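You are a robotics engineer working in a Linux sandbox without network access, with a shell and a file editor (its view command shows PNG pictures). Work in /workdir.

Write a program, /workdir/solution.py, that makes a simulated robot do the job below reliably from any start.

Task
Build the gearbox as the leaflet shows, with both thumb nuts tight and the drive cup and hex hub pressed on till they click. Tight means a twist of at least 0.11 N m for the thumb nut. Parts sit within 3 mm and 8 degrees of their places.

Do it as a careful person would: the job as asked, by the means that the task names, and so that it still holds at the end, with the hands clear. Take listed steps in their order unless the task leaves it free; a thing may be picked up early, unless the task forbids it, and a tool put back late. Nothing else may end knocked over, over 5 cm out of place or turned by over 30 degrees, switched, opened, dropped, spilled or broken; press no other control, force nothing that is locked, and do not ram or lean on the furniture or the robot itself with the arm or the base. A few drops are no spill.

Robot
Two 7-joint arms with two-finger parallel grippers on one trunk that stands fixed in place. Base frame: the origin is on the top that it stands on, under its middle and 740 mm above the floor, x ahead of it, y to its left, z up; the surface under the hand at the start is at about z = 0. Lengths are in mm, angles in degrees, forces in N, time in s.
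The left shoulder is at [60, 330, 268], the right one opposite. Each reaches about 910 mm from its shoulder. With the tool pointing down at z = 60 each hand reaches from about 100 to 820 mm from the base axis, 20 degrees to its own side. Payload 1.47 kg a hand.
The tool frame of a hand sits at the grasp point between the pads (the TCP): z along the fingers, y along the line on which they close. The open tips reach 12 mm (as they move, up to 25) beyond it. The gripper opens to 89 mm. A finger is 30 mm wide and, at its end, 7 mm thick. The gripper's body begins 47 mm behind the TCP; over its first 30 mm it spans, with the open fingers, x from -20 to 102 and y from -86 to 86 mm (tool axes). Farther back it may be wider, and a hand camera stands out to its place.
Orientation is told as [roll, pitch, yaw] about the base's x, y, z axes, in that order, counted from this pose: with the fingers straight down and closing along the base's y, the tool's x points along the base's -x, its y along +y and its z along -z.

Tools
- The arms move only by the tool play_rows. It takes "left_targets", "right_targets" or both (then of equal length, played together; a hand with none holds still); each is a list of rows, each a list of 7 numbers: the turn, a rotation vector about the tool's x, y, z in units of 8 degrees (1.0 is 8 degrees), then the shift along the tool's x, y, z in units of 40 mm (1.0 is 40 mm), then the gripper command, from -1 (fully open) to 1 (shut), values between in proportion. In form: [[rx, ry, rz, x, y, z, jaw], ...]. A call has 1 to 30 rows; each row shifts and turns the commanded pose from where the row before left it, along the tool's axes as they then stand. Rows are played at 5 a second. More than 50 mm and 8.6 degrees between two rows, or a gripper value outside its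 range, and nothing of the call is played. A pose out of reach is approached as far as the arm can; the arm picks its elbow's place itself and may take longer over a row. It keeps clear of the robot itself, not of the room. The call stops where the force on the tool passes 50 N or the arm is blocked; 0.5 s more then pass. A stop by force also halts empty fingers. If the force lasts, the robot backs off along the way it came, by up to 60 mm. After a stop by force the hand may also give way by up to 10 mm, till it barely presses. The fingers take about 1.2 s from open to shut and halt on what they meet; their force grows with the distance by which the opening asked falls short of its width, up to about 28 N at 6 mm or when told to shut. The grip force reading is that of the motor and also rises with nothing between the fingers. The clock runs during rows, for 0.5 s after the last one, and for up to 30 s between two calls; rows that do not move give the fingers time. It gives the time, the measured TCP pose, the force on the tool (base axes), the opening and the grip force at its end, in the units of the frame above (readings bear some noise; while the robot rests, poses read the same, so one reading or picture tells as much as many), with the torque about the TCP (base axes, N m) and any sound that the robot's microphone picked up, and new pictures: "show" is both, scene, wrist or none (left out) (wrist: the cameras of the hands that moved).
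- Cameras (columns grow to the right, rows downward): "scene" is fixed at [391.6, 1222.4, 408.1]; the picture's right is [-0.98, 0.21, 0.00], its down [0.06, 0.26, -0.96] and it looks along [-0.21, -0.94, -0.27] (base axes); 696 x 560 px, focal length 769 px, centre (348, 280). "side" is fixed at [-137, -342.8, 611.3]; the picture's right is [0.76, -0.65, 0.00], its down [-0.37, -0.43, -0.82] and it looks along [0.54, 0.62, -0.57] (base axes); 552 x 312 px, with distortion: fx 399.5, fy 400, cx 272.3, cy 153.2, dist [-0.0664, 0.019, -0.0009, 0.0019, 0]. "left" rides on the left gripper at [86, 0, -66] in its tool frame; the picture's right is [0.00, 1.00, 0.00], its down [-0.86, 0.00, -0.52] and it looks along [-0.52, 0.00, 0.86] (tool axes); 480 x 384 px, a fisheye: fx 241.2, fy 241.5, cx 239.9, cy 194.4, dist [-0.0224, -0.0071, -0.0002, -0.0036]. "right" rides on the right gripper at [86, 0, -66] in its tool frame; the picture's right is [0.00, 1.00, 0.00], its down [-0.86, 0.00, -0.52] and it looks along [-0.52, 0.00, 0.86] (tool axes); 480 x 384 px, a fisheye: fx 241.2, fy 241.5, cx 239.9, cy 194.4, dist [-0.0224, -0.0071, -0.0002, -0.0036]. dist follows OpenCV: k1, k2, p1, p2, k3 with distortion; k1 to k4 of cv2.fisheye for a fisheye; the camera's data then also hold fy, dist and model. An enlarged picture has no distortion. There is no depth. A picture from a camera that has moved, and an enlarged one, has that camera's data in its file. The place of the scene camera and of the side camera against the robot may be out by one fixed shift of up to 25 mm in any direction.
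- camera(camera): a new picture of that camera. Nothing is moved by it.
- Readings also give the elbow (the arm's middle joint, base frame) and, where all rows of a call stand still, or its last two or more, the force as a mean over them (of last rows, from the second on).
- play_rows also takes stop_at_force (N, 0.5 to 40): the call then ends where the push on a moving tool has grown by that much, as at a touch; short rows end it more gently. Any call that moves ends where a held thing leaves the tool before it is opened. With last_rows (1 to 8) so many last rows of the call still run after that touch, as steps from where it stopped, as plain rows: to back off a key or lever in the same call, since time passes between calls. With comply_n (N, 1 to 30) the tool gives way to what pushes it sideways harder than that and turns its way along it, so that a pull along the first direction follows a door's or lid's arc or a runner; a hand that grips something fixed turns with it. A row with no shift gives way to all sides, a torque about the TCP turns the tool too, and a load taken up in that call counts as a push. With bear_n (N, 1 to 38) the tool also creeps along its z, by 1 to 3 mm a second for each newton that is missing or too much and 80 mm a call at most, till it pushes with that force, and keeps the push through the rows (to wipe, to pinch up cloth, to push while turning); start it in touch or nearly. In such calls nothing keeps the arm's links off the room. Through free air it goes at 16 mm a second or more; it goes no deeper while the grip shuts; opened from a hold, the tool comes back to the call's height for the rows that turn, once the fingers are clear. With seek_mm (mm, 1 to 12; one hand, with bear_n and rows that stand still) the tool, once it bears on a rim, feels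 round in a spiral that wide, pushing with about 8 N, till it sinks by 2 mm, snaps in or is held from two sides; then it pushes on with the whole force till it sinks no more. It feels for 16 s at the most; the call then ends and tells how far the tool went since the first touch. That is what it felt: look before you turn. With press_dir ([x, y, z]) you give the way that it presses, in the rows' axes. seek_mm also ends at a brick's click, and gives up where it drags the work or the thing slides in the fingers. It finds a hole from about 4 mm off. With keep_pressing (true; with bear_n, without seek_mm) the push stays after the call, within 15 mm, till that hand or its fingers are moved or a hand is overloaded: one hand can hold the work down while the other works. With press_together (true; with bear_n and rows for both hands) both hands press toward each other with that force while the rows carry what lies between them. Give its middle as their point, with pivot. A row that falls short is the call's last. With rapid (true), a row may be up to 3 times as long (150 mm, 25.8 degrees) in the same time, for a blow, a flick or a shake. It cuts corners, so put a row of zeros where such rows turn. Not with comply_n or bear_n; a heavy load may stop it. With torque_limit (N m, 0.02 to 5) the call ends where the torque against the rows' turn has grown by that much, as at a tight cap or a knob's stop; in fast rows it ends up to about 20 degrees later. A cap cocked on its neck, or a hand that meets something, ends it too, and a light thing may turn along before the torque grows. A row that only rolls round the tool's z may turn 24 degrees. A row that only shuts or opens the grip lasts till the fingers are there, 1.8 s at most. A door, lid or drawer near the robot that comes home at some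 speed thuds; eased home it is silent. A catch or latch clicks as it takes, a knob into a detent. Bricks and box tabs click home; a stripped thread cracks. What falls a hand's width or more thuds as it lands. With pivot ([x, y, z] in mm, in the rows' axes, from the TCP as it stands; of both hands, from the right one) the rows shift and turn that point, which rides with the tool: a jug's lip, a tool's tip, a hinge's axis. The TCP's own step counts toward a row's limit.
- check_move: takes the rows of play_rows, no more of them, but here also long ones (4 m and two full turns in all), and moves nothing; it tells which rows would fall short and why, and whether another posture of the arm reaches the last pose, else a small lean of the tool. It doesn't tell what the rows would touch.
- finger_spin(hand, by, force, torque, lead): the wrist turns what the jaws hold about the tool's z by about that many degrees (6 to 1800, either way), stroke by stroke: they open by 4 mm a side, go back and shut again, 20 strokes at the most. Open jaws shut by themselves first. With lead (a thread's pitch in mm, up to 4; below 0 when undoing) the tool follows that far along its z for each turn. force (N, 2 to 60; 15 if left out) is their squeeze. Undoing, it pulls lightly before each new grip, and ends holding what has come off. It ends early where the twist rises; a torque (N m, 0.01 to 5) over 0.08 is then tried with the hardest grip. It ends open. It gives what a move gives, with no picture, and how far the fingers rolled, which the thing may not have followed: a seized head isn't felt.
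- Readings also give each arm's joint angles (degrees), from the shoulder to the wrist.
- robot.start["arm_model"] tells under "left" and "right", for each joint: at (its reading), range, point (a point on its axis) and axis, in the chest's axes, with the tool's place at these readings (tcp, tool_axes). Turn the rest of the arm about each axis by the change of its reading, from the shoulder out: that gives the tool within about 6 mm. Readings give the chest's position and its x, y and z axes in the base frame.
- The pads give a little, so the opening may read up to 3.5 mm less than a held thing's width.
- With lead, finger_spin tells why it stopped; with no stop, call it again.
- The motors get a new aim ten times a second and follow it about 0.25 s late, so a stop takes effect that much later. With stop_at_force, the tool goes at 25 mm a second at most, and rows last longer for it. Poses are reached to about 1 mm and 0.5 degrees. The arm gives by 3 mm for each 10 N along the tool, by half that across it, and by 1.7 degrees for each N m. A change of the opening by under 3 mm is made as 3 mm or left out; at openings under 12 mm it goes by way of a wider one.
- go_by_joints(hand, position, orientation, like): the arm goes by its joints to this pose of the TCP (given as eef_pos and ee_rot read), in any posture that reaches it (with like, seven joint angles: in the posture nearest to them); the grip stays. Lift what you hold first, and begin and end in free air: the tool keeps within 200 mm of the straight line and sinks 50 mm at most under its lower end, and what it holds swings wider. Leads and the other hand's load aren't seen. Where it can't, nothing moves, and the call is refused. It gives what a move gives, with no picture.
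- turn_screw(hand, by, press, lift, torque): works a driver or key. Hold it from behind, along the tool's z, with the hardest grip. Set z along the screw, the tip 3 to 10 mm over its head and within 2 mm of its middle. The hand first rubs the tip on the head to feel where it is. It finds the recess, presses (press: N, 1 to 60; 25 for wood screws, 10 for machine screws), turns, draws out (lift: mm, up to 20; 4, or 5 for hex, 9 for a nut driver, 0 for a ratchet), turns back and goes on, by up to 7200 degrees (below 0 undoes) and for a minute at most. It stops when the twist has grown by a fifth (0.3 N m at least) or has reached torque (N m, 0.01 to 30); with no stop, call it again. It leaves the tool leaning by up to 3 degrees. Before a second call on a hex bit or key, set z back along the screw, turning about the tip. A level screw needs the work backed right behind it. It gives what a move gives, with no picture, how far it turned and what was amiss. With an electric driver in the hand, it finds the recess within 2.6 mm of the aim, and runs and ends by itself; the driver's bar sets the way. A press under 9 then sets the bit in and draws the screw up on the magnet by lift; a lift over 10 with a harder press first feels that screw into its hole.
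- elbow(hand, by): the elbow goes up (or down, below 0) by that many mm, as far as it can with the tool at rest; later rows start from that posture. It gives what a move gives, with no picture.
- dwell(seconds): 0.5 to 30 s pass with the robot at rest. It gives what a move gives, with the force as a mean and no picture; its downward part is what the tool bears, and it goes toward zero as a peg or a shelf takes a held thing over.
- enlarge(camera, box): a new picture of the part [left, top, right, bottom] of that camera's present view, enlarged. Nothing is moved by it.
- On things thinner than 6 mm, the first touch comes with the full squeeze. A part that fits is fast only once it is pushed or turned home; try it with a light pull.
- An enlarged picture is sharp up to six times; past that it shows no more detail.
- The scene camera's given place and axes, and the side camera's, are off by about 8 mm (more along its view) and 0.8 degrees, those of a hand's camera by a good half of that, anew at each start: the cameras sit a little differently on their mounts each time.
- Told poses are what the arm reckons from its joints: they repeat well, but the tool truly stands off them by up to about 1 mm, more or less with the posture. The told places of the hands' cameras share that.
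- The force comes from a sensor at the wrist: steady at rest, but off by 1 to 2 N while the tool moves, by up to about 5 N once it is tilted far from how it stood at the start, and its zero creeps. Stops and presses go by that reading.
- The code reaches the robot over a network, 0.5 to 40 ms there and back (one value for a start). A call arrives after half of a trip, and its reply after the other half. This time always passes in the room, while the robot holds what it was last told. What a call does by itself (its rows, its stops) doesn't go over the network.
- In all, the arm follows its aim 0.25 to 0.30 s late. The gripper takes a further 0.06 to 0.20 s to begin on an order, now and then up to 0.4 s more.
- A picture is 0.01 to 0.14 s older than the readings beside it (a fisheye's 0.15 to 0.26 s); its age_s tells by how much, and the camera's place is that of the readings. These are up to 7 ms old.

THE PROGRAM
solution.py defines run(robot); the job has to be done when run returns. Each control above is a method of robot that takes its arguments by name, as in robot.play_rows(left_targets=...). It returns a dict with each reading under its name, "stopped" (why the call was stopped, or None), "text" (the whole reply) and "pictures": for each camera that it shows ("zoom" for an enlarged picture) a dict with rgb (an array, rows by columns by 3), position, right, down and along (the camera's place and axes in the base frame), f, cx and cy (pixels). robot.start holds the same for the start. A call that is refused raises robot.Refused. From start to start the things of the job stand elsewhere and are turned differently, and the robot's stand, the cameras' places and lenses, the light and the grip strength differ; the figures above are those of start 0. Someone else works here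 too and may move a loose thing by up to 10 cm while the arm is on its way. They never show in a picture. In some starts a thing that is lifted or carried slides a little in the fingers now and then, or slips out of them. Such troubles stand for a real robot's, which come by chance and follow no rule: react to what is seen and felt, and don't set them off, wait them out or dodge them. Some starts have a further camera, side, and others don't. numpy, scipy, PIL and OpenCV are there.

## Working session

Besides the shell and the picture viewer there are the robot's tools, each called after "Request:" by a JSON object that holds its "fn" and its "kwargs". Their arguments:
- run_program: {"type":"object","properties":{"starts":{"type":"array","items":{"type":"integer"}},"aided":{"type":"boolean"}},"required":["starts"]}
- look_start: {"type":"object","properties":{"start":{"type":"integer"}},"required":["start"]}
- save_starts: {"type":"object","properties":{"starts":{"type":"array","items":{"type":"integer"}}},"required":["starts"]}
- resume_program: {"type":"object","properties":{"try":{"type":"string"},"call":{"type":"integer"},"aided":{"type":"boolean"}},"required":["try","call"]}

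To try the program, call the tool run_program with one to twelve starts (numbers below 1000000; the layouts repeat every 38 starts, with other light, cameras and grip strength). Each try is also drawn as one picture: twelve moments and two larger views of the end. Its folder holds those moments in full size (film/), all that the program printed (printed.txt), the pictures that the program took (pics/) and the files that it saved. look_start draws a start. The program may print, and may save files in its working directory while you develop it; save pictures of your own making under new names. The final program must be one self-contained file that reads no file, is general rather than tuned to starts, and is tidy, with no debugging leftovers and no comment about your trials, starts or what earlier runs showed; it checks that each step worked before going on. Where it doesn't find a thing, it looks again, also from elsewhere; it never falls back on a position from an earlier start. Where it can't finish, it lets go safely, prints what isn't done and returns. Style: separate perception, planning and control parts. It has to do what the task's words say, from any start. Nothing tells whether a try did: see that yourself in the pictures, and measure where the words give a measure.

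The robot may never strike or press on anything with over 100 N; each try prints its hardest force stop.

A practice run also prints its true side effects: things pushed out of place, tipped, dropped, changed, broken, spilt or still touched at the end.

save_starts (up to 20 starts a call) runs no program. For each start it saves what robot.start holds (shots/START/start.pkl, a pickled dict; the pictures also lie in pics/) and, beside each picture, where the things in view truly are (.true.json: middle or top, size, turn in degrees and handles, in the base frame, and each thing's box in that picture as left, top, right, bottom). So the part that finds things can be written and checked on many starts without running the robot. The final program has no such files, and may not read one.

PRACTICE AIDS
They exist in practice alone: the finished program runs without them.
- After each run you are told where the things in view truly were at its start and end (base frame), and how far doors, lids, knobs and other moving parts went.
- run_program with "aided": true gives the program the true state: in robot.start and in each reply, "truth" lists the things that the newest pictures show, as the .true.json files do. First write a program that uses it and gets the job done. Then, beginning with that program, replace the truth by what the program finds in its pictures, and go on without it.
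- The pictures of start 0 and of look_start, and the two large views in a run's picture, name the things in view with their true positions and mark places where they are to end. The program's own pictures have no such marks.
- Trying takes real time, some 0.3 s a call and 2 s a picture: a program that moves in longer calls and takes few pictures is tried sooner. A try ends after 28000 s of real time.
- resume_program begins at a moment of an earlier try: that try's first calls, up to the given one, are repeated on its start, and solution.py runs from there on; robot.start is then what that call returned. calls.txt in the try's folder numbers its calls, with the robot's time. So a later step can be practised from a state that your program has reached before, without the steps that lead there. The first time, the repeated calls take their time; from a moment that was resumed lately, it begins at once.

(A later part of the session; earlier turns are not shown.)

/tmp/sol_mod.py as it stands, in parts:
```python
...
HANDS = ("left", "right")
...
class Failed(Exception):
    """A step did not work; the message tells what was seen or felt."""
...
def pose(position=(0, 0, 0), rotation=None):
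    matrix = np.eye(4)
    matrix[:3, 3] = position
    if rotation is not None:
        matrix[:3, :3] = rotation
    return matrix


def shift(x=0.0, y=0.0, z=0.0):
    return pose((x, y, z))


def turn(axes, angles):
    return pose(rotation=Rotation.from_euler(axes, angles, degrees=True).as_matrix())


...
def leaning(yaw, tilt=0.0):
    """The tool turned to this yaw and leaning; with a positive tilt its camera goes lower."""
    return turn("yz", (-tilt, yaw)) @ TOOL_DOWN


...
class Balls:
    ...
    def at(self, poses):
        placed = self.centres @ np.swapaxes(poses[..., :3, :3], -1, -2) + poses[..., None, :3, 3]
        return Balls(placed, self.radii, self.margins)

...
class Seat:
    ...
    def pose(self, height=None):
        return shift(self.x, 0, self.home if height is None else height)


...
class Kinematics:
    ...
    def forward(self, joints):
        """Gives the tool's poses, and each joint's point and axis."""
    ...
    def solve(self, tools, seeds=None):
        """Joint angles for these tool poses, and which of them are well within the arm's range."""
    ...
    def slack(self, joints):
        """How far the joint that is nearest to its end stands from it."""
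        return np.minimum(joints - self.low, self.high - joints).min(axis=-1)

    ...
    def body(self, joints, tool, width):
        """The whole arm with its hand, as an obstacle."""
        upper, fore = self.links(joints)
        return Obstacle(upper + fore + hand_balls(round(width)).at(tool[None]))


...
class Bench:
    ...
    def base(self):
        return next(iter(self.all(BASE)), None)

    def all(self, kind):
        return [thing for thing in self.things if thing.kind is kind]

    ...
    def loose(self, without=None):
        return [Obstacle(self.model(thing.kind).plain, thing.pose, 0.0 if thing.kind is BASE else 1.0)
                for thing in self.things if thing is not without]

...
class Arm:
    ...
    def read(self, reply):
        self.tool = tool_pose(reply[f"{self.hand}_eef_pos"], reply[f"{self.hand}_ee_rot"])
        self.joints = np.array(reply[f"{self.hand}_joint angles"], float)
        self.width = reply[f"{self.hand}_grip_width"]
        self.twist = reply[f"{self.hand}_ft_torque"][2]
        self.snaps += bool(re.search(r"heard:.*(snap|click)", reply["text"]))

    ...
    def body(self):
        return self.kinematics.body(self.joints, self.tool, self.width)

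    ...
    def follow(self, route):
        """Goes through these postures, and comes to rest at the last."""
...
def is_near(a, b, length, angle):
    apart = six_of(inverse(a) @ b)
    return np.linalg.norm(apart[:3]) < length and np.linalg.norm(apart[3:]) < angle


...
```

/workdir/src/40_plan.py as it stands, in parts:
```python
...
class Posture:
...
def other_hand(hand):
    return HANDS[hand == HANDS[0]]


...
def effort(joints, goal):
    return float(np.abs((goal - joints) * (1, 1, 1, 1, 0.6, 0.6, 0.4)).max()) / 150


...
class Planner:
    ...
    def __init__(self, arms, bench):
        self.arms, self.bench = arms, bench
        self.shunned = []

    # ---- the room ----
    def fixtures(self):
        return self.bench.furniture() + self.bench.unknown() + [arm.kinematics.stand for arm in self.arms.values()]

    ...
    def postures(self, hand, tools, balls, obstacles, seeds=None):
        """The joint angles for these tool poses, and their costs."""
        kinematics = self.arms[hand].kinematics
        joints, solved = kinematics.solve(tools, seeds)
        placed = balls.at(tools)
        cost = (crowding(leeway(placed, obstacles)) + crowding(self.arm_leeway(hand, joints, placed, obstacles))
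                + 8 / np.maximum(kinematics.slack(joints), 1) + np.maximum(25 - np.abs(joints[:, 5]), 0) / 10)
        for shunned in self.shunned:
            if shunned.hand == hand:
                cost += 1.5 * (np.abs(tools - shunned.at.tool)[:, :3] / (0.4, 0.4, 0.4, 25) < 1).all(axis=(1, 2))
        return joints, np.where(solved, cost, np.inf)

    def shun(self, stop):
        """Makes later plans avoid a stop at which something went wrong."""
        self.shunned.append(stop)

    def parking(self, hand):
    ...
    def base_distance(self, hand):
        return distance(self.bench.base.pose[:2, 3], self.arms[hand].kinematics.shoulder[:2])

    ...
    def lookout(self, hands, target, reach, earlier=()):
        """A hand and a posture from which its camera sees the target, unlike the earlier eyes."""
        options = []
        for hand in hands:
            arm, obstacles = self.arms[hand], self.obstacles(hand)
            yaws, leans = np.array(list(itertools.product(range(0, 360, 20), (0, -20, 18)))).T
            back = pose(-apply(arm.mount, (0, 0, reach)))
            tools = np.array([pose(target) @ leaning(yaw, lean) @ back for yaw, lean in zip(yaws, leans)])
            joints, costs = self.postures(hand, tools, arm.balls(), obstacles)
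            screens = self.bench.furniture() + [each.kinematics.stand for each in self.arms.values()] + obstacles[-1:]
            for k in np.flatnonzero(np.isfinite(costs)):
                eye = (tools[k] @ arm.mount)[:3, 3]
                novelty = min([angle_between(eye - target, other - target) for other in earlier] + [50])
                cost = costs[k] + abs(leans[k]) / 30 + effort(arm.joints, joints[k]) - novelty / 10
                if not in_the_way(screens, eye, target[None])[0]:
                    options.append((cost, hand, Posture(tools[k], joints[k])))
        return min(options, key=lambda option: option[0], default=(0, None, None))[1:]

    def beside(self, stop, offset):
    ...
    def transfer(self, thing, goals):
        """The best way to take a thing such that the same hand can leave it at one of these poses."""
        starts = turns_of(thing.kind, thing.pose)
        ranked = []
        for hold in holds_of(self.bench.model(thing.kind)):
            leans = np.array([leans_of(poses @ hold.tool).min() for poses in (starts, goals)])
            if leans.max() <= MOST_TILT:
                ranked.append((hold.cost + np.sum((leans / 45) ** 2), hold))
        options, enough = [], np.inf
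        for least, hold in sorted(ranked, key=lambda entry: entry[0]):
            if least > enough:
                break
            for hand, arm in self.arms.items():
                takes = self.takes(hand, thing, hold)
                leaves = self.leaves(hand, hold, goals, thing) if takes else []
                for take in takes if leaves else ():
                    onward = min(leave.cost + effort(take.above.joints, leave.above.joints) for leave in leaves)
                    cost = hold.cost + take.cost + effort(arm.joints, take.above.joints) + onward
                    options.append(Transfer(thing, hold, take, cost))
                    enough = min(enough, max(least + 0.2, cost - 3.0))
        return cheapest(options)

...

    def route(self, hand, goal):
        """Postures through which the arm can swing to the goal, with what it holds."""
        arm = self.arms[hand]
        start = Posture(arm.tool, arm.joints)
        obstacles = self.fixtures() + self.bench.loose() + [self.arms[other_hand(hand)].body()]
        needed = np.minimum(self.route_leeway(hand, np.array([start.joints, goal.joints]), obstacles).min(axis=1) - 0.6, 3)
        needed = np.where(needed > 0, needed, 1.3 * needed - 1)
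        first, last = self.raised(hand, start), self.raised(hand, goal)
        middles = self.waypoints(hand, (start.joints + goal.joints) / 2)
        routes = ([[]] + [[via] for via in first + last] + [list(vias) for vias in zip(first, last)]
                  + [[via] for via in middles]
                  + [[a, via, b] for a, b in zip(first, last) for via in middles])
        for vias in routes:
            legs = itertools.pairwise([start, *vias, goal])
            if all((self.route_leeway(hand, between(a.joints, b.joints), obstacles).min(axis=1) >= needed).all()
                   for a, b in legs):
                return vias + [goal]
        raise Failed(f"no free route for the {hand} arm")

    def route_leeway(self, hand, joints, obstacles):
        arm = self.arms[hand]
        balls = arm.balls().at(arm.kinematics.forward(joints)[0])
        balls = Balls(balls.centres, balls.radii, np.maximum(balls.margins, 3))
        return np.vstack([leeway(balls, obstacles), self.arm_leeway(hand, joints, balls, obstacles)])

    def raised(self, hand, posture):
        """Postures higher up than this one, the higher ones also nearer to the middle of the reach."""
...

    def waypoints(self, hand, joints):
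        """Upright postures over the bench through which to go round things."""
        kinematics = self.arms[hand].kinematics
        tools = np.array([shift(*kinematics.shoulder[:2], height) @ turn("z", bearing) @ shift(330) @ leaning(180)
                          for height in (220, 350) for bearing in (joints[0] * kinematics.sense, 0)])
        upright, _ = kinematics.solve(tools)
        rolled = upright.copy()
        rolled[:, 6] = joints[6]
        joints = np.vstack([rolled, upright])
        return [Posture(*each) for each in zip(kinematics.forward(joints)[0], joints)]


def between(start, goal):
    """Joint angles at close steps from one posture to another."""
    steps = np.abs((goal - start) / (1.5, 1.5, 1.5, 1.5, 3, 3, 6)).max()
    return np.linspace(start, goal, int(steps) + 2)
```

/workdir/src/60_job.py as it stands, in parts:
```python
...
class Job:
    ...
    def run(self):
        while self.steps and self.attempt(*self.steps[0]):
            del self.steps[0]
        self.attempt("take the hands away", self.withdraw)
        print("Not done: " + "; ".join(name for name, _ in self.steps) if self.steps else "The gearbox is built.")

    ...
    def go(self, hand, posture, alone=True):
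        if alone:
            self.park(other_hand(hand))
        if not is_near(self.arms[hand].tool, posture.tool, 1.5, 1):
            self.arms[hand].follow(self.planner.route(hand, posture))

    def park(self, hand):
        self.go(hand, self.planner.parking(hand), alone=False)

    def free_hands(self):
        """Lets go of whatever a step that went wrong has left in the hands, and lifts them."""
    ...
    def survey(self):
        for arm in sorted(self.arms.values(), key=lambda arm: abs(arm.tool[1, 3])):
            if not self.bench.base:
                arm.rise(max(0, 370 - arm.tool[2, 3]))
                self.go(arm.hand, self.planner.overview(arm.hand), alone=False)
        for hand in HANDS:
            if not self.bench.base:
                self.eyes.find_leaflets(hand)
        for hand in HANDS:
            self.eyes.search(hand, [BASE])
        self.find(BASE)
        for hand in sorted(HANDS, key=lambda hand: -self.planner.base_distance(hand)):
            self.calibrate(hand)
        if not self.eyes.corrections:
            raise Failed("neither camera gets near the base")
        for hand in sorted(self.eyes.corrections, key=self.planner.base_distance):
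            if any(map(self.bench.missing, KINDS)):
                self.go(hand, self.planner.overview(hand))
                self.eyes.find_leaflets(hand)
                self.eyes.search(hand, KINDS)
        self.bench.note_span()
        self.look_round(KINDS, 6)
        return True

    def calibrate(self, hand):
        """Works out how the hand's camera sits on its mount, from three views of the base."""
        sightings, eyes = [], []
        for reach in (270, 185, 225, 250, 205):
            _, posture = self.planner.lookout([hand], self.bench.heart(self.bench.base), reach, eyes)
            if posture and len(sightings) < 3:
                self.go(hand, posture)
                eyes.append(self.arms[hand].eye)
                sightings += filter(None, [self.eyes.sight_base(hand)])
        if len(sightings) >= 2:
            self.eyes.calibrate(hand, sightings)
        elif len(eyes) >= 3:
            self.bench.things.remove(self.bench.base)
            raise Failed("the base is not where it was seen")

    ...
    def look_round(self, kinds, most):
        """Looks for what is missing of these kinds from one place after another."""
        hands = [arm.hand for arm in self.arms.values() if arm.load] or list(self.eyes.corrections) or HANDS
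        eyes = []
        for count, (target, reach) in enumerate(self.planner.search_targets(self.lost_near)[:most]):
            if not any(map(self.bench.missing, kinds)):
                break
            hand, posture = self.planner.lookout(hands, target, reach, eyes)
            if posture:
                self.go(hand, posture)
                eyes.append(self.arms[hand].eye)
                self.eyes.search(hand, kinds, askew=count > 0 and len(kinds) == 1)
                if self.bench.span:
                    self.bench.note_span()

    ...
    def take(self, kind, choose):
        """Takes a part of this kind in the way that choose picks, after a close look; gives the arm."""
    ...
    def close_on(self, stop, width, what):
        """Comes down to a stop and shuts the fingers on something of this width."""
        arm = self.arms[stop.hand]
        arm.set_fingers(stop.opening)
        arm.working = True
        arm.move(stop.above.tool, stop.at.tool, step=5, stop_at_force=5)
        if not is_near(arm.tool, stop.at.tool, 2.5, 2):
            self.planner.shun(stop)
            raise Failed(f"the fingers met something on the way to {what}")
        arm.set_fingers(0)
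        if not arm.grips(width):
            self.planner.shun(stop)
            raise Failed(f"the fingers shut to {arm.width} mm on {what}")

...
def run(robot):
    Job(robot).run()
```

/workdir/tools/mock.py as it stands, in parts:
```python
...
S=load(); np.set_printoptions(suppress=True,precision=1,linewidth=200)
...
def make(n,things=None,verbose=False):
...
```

```bash
cd /workdir && python - <<'E'
p='/workdir/src/40_plan.py'; s=open(p).read()
s=s.replace('''                + 8 / np.maximum(kinematics.slack(joints), 1) + np.maximum(25 - np.abs(joints[:, 5]), 0) / 10)
        for shunned in self.shunned:
            if shunned.hand == hand:
                cost += 1.5 * (np.abs(tools - shunned.at.tool)[:, :3] / (0.4, 0.4, 0.4, 25) < 1).all(axis=(1, 2))
''','''                + 8 / np.maximum(kinematics.slack(joints), 1) + np.maximum(25 - np.abs(joints[:, 5]), 0) / 10
                + np.maximum(np.abs(joints[:, 0]) - 65, 0) / 10)
        for tool in self.shunned[hand]:
            cost += 3.0 * (np.abs(tools - tool)[:, :3] < (0.4, 0.4, 0.4, 25)).all(axis=(1, 2))
''')
s=s.replace('''    def shun(self, stop):
        """Makes later plans avoid a stop at which something went wrong."""
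        self.shunned.append(stop)
''','''    def shun(self, hand, posture):
        """Makes later plans avoid a posture at which something went wrong."""
        self.shunned[hand].append(posture.tool)
''')
s=s.replace('        self.shunned = []\n','        self.shunned = {hand: [] for hand in HANDS}\n        self.hands = list(HANDS)\n')
s=s.replace('''        return min(options, key=lambda option: option[0], default=(0, None, None))[1:]
''','''        for _, hand, posture in sorted(options, key=lambda option: option[0])[:6]:
            if self.route(hand, posture, self.obstacles(hand)):
                return hand, posture
        return None, None
''')
s=s.replace('''            for hand, arm in self.arms.items():
                takes =''','''            for hand in self.hands:
                takes =''').replace('effort(arm.joints, take.above.joints) + onward','effort(self.arms[hand].joints, take.above.joints) + onward')
i=s.index('    def route(self'); j=s.index('    def route_leeway(')
s=s[:i]+'''    def route(self, hand, goal, obstacles=None):
        """Postures through which the arm can swing to the goal with what it holds, if there are any."""
        arm = self.arms[hand]
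        start = Posture(arm.tool, arm.joints)
        obstacles = obstacles or self.fixtures() + self.bench.loose() + [self.arms[other_hand(hand)].body()]
        ends = self.route_leeway(hand, np.array([start.joints, goal.joints]), obstacles).min(axis=1)
        ends = np.where(ends > 1, 0.7 * ends, 1.3 * np.minimum(ends, 0) - 1)

        @cache
        def room(a, b):
            least = self.route_leeway(hand, between(a.joints, b.joints), obstacles).min(axis=1)
            return least[least < ends].min(initial=np.inf)

        first, last = self.raised(hand, start), self.raised(hand, goal)
        middles = self.waypoints(hand, start.joints, goal.joints)
        routes = ([[]] + [[via] for via in first + last] + [list(vias) for vias in zip(first, last)]
                  + [[via] for via in middles] + [[a, via, b] for a, b in zip(first, last) for via in middles])
        for wanted, tried in ((3, routes[:10]), (1, routes)):
            for vias in tried:
                if all(room(a, b) >= wanted for a, b in itertools.pairwise([start, *vias, goal])):
                    return [via for via in vias if via is not start and via is not goal] + [goal]
        return None

'''+s[j:]
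i=s.index('    def waypoints(self'); j=s.index('def between(')
s=s[:i]+'''    def waypoints(self, hand, start, goal):
        """Upright postures over the bench through which to go round things."""
        kinematics = self.arms[hand].kinematics
        tools = np.array([shift(*kinematics.shoulder[:2], height) @ turn("z", bearing) @ shift(radius) @ leaning(180)
                          for radius, height in ((400, 200), (330, 330))
                          for bearing in ((start[0] + goal[0]) / 2 * kinematics.sense, 0)])
        upright, _ = kinematics.solve(tools)
        joints = np.vstack([np.c_[upright[:, :6], np.full(len(upright), roll)] for roll in (goal[6], start[6], 0)])
        return [Posture(*each) for each in zip(kinematics.forward(joints)[0], joints)]


'''+s[j:]
open(p,'w').write(s)
p='/workdir/src/60_job.py'; s=open(p).read()
s=s.replace('self.planner.shun(stop)','self.planner.shun(stop.hand, stop.at)')
s=s.replace('''        if not is_near(self.arms[hand].tool, posture.tool, 1.5, 1):
            self.arms[hand].follow(self.planner.route(hand, posture))
''','''        if not is_near(self.arms[hand].tool, posture.tool, 1.5, 1):
            route = self.planner.route(hand, posture)
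            if not route:
                self.planner.shun(hand, posture)
                raise Failed(f"there is no free route for the {hand} arm")
            self.arms[hand].follow(route)
''')
s=s.replace('''            self.calibrate(hand)
        if not self.eyes.corrections:''','''            if self.planner.base_distance(hand) < 620:
                self.calibrate(hand)
        if not self.eyes.corrections:''')
s=s.replace('''            self.eyes.calibrate(hand, sightings)
''','''            self.eyes.calibrate(hand, sightings)
            self.planner.hands = list(self.eyes.corrections)
''')
s=s.replace("or list(self.eyes.corrections) or HANDS","or self.planner.hands")
open(p,'w').write(s)
E
cat > /tmp/dbg.py <<'E'
import sys; sys.path.insert(0,'/workdir/tools')
from mock import *
n=int(sys.argv[1]); np.random.seed(n); R,J,W,log=make(n); P=J.planner; r0=P.route
def route(hand,goal,o=None):
    r=r0(hand,goal,o)
    if r or o: return r
    else:
        arm=J.arms[hand]; obs=P.fixtures()+J.bench.loose()+[J.arms[S.other_hand(hand)].body()]
        print(hand,'from',arm.tool[:3,3],arm.joints,'to',goal.tool[:3,3],goal.joints,'other',J.arms[S.other_hand(hand)].tool[:3,3],'base',J.bench.base and J.bench.base.pose[:3,3],log)
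        L=P.route_leeway(hand,S.between(arm.joints,goal.joints),obs)
        for k,l in enumerate(L):
            if l.min()<3: print(k,len(obs),(type(obs[k-1].shape).__name__,obs[k-1].shape.middle,obs[k-1].pose[:3,3]) if 0<k<=len(obs) else '',l[::max(1,len(l)//14)],l[-1])
        sys.exit()
P.route=route; J.run()
E
(python tools/mock.py $(seq 0 18) > /tmp/m1.txt 2>&1 & python tools/mock.py $(seq 19 37) > /tmp/m2.txt 2>&1; wait); cat /tmp/m1.txt /tmp/m2.txt | cut -c1-230
```

```text
tighten the IN thumb nut: there is no free route for the right arm
fit the drive cup: neither hand can get at the drive cup
fit the drive cup: neither hand can get at the drive cup
fit the drive cup: neither hand can get at the drive cup
fit the drive cup: neither hand can get at the drive cup
Not done: fit the drive cup; press the drive cup home; fit the hex hub; press the hex hub home
0 40s calls 267 swings 78 base:l30>REST0 bear:l30>30 bear:l30>30 bear:l30>30 nut:l15>15 gear:l50 gear:r60 arc264 nut:r15>15 gear:l35 arc216 bear:l30>30 bear:l30>30 bear:l30>30
   !! rows end out of range left [-39.9 -10.2  25.3 103.4   4.5  85.9 164.8]
The gearbox is built.
1 8s calls 295 swings 83 gear:r11>15 gear:r15>15 cove:l15>15 gear:l35 arc264 gear:r35 arc216 cup:r45>45 hub:l28>60
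The gearbox is built.
2 11s calls 310 swings 89 base:l0>REST0 gear:r15>15 gear:l35 arc156 nut:l45>45 gear:l35 arc264 cup:l45>45 hub:r28>60
   !! rows end out of range left [  32.3  -22.3  -18.9  114.3   -7.1   87.  -164.9]
fit the OUT bearing in the cover: neither hand can get at the bearing
fit the OUT bearing in the cover: neither hand can get at the bearing
fit the OUT bearing in the cover: neither hand can get at the bearing
fit the OUT bearing in the cover: neither hand can get at the bearing
Not done: fit the OUT bearing in the cover; fit the drive cup; press the drive cup home; fit the hex hub; press the hex hub home
3 21s calls 240 swings 77 bear:r30>30 bear:r30>30 gear:r15>15 gear:l45>45 gear:r35 arc228 gear:l60 arc264 bear:l30>30 bear:r30>30
   !! rows end out of range right [-66.8 -17.6  52.4 103.6  13.9  87.4 163.6]
The gearbox is built.
4 21s calls 299 swings 74 gear:r11>15 gear:r30>30 gear:l50 arc264 gear:l35 arc264 bear:l30>30 bear:l30>30 bear:l30>30 cup:r30>REST90 cup:r0>REST90 cup:r45>45 hub:r43>45
fit the drive cup: neither hand can get at the drive cup
fit the drive cup: neither hand can get at the drive cup
fit the drive cup: neither hand can get at the drive cup
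fit the drive cup: neither hand can get at the drive cup
Not done: fit the drive cup; press the drive cup home; fit the hex hub; press the hex hub home
5 27s calls 249 swings 69 base:r0>REST0 gear:l30>30 gear:r35 arc240 gear:l35 arc264
The gearbox is built.
6 7s calls 261 swings 67 gear:r50 arc264 gear:l35 arc216 cup:r30>60 hub:l28>60
fit the OUT thumb nut: neither hand can get at the thumb nut
fit the OUT thumb nut: neither hand can get at the thumb nut
fit the OUT thumb nut: neither hand can get at the thumb nut
fit the OUT thumb nut: neither hand can get at the thumb nut
Not done: fit the OUT thumb nut; tighten the OUT thumb nut; fit the IN bearing in the cover; fit the middle bearing in the cover; fit the OUT bearing in the cover; fit the drive cup; press the drive cup home; fit the hex hub; pres
7 17s calls 146 swings 36 bear:l30>30 bear:l30>30 gear:l30>30 nut:l15>15 gear:l35 arc264
   !! rows end out of range right [  65.   -16.8  -56.2  113.3  -13.7   78.9 -160.5]
The gearbox is built.
8 8s calls 278 swings 72 gear:r30>30 gear:r35 arc180 gear:r35 arc144 cup:r45>45 hub:r28>60
The gearbox is built.
9 9s calls 301 swings 85 nut:l30>30 gear:l50 arc144 nut:r15>15 gear:r35 arc216 cup:l30>60 hub:l2>REST88 hub:l43>45
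The gearbox is built.
10 16s calls 285 swings 75 bear:r30>30 bear:r30>30 gear:r15>15 cove:r15>15 gear:r35 arc156 gear:r60 arc264 bear:r30>30 bear:r30>30 bear:r30>30 cup:l0>REST90 cup:l30>60 hub:l43>45
tighten the OUT thumb nut: there is no free route for the left arm
The gearbox is built.
11 9s calls 288 swings 79 gear:l15>15 gear:r15>15 nut:l15>15 gear:r35 arc240 nut:r15>15 gear:r35 gear:r60 arc264 cup:l30>60 hub:r43>45
fit the drive cup: neither hand can get at the drive cup
fit the drive cup: neither hand can get at the drive cup
fit the drive cup: neither hand can get at the drive cup
fit the drive cup: neither hand can get at the drive cup
Not done: fit the drive cup; press the drive cup home; fit the hex hub; press the hex hub home
12 29s calls 261 swings 77 base:l0>REST0 gear:r50 arc228 gear:r35 arc216
tighten the OUT thumb nut: there is no free route for the right arm
tighten the OUT thumb nut: there is no free route for the right arm
tighten the OUT thumb nut: there is no free route for the right arm
tighten the OUT thumb nut: there is no free route for the right arm
Not done: tighten the OUT thumb nut; fit the IN bearing in the cover; fit the middle bearing in the cover; fit the OUT bearing in the cover; fit the drive cup; press the drive cup home; fit the hex hub; press the hex hub home
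13 13s calls 221 swings 57 base:l30>REST0 bear:l30>30 bear:l30>30 bear:l30>30 gear:l35 arc240 gear:l35 gear:l35 gear:l35 gear:l35
The gearbox is built.
14 8s calls 291 swings 85 gear:r15>15 gear:r15>15 gear:r50 arc264 nut:r15>15 gear:r60 arc264 cup:l30>60 hub:r43>45
   !! rows end out of range right [  74.7  -44.9  -49.5  116.6  -31.6   96.8 -146.5]
The gearbox is built.
15 8s calls 270 swings 67 gear:r15>15 gear:l35 arc264 gear:r35 arc204 cup:r45>45 hub:r2>REST88 hub:l43>45
fit the drive cup: neither hand can get at the drive cup
fit the drive cup: neither hand can get at the drive cup
fit the drive cup: neither hand can get at the drive cup
fit the drive cup: neither hand can get at the drive cup
Not done: fit the drive cup; press the drive cup home; fit the hex hub; press the hex hub home
16 43s calls 269 swings 86 base:l0>REST0 bear:l30>30 bear:l30>30 bear:l30>30 gear:r15>15 gear:l30>30 gear:l35 arc240 gear:l60 arc240 bear:l30>30 bear:l30>30 bear:l30>30
The gearbox is built.
17 22s calls 264 swings 62 bear:l30>30 bear:l30>30 bear:l30>30 gear:l15>15 gear:r15>15 nut:l30>30 gear:l50 arc264 nut:l15>15 gear:l50 arc264 bear:r30>30 bear:r30>30 bear:r30>30 cup:r0>REST90 cup:r30>60 hub:r43>45
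Not done: fit the hex hub; press the hex hub home
18 36s calls 378 swings 67 bear:l30>30 bear:l30>30 bear:l30>30 gear:l30>30 gear:r15>15 cove:l15>15 gear:r50 arc264 gear:l60 arc240 bear:l30>30 bear:l30>30 cup:r30>60 hub:r17>REST88 hub:r2>REST88 hub:r2>REST88 hub:r2>REST88 hub:r2>
The gearbox is built.
19 10s calls 281 swings 76 gear:r45>45 gear:l50 arc264 gear:r60 arc264 cup:l30>60 hub:r43>45
tighten the OUT thumb nut: there is no free route for the left arm
The gearbox is built.
20 9s calls 304 swings 80 base:l0>REST0 gear:l15>15 gear:r35 arc204 gear:r35 gear:l60 arc264 cup:l30>60 hub:l58>30
The gearbox is built.
21 8s calls 268 swings 68 gear:r15>15 nut:l60>60 gear:l35 arc156 gear:l60 arc264 cup:l45>45 hub:r43>45
bring the base within both hands' reach: neither hand can get at the base
bring the base within both hands' reach: neither hand can get at the base
bring the base within both hands' reach: neither hand can get at the base
bring the base within both hands' reach: neither hand can get at the base
Not done: bring the base within both hands' reach; fit the IN bearing in the base; fit the middle bearing in the base; fit the OUT bearing in the base; fit the input gear; fit the cluster gear; fit the output gear; fit the cover; 
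22 11s calls 32 swings 14 
tighten the IN thumb nut: there is no free route for the right arm
The gearbox is built.
23 16s calls 307 swings 83 base:l0>REST0 bear:r30>30 cove:l30>30 gear:l35 gear:r50 arc264 gear:l50 arc252 bear:r30>30 bear:l30>30 cup:r45>45 hub:r43>45
The gearbox is built.
24 14s calls 255 swings 57 bear:l30>30 bear:l30>30 bear:l30>30 gear:l15>15 gear:l35 arc240 nut:r30>30 gear:l50 arc204 bear:l30>30 bear:l30>30 cup:l30>60 hub:r28>60
   !! rows end out of range left [ 60.7 -25.    0.  169.1  -0.   35.9 -29.3]
   !! rows end out of range left [ 60.7 -25.    0.  169.1  -0.   35.9 -29.3]
tighten the IN thumb nut: there is no free route for the right arm
tighten the IN thumb nut: there is no free route for the right arm
tighten the IN thumb nut: there is no free route for the right arm
tighten the IN thumb nut: there is no free route for the right arm
Not done: tighten the IN thumb nut; fit the OUT thumb nut; tighten the OUT thumb nut; fit the IN bearing in the cover; fit the middle bearing in the cover; fit the OUT bearing in the cover; fit the drive cup; press the drive cup h
25 8s calls 190 swings 56 bear:l30>30 bear:r30>30 gear:l60 gear:l60 gear:l60 gear:l60
fit the hex hub: neither hand can get at the hex hub
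fit the hex hub: neither hand can get at the hex hub
fit the hex hub: neither hand can get at the hex hub
fit the hex hub: neither hand can get at the hex hub
Not done: fit the hex hub; press the hex hub home
26 17s calls 250 swings 66 gear:r30>30 gear:l50 arc264 gear:r60 arc264 cup:l30>60
fit the hex hub: neither hand can get at the hex hub
fit the hex hub: neither hand can get at the hex hub
fit the hex hub: neither hand can get at the hex hub
fit the hex hub: neither hand can get at the hex hub
Not done: fit the hex hub; press the hex hub home
27 23s calls 299 swings 92 base:l0>REST0 gear:l15>15 gear:l15>15 nut:l15>15 gear:r35 arc216 nut:l15>15 gear:l35 arc264 cup:l45>45
The gearbox is built.
28 12s calls 267 swings 68 bear:r30>30 bear:r30>30 cove:r15>15 gear:r50 arc264 gear:r35 arc264 bear:r30>30 bear:r30>30 bear:l30>30 cup:l45>45 hub:l28>60
The gearbox is built.
29 19s calls 324 swings 93 base:l30>REST0 bear:l30>30 bear:l30>30 bear:l30>30 gear:r35 arc264 gear:r35 arc156 bear:l30>30 bear:l30>30 cup:l0>REST90 cup:l30>60 hub:l43>45
The gearbox is built.
30 8s calls 286 swings 81 gear:r15>15 gear:r35 arc144 gear:r60 arc264 bear:r30>30 bear:r30>30 cup:r45>45 hub:r43>45
press the hex hub home: neither hand can press on the hex hub
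press the hex hub home: neither hand can press on the hex hub
press the hex hub home: neither hand can press on the hex hub
press the hex hub home: neither hand can press on the hex hub
Not done: press the hex hub home
31 26s calls 298 swings 71 bear:l30>30 bear:l30>30 bear:l30>30 gear:r30>30 gear:r15>15 cove:l15>15 gear:r35 arc264 gear:l60 arc264 bear:l30>30 bear:l30>30 bear:l30>30 cup:l30>REST90 cup:l0>REST90 cup:r30>60 hub:l2>REST88 hub:l43>4
fit the OUT thumb nut: neither hand can get at the thumb nut
fit the OUT thumb nut: neither hand can get at the thumb nut
fit the OUT thumb nut: neither hand can get at the thumb nut
fit the OUT thumb nut: neither hand can get at the thumb nut
Not done: fit the OUT thumb nut; tighten the OUT thumb nut; fit the IN bearing in the cover; fit the middle bearing in the cover; fit the OUT bearing in the cover; fit the drive cup; press the drive cup home; fit the hex hub; pres
32 11s calls 171 swings 52 bear:r30>30 gear:r35 arc228
The gearbox is built.
33 16s calls 265 swings 62 bear:l30>30 bear:l30>30 bear:l30>30 gear:r15>15 gear:r30>30 nut:r15>15 gear:r35 arc252 nut:l30>30 gear:l35 arc132 bear:l30>30 bear:l30>30 cup:l45>45 hub:r28>60
The gearbox is built.
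34 7s calls 259 swings 63 gear:r15>15 gear:r35 arc180 nut:l15>15 gear:l60 arc120 cup:r30>60 hub:r43>45
The gearbox is built.
35 9s calls 286 swings 81 gear:l11>15 gear:l50 arc264 gear:l35 arc264 bear:l30>30 bear:l30>30 bear:r30>30 cup:r30>60 hub:r28>60
The gearbox is built.
36 11s calls 295 swings 82 gear:l30>30 gear:r15>15 gear:r60 arc168 gear:r35 arc204 cup:r45>45 hub:r2>REST88 hub:r43>45
The gearbox is built.
37 12s calls 313 swings 88 base:l0>REST0 gear:l35 arc264 nut:l30>30 gear:r35 arc240 bear:r30>30 bear:r30>30 cup:r30>60 hub:r28>60
```

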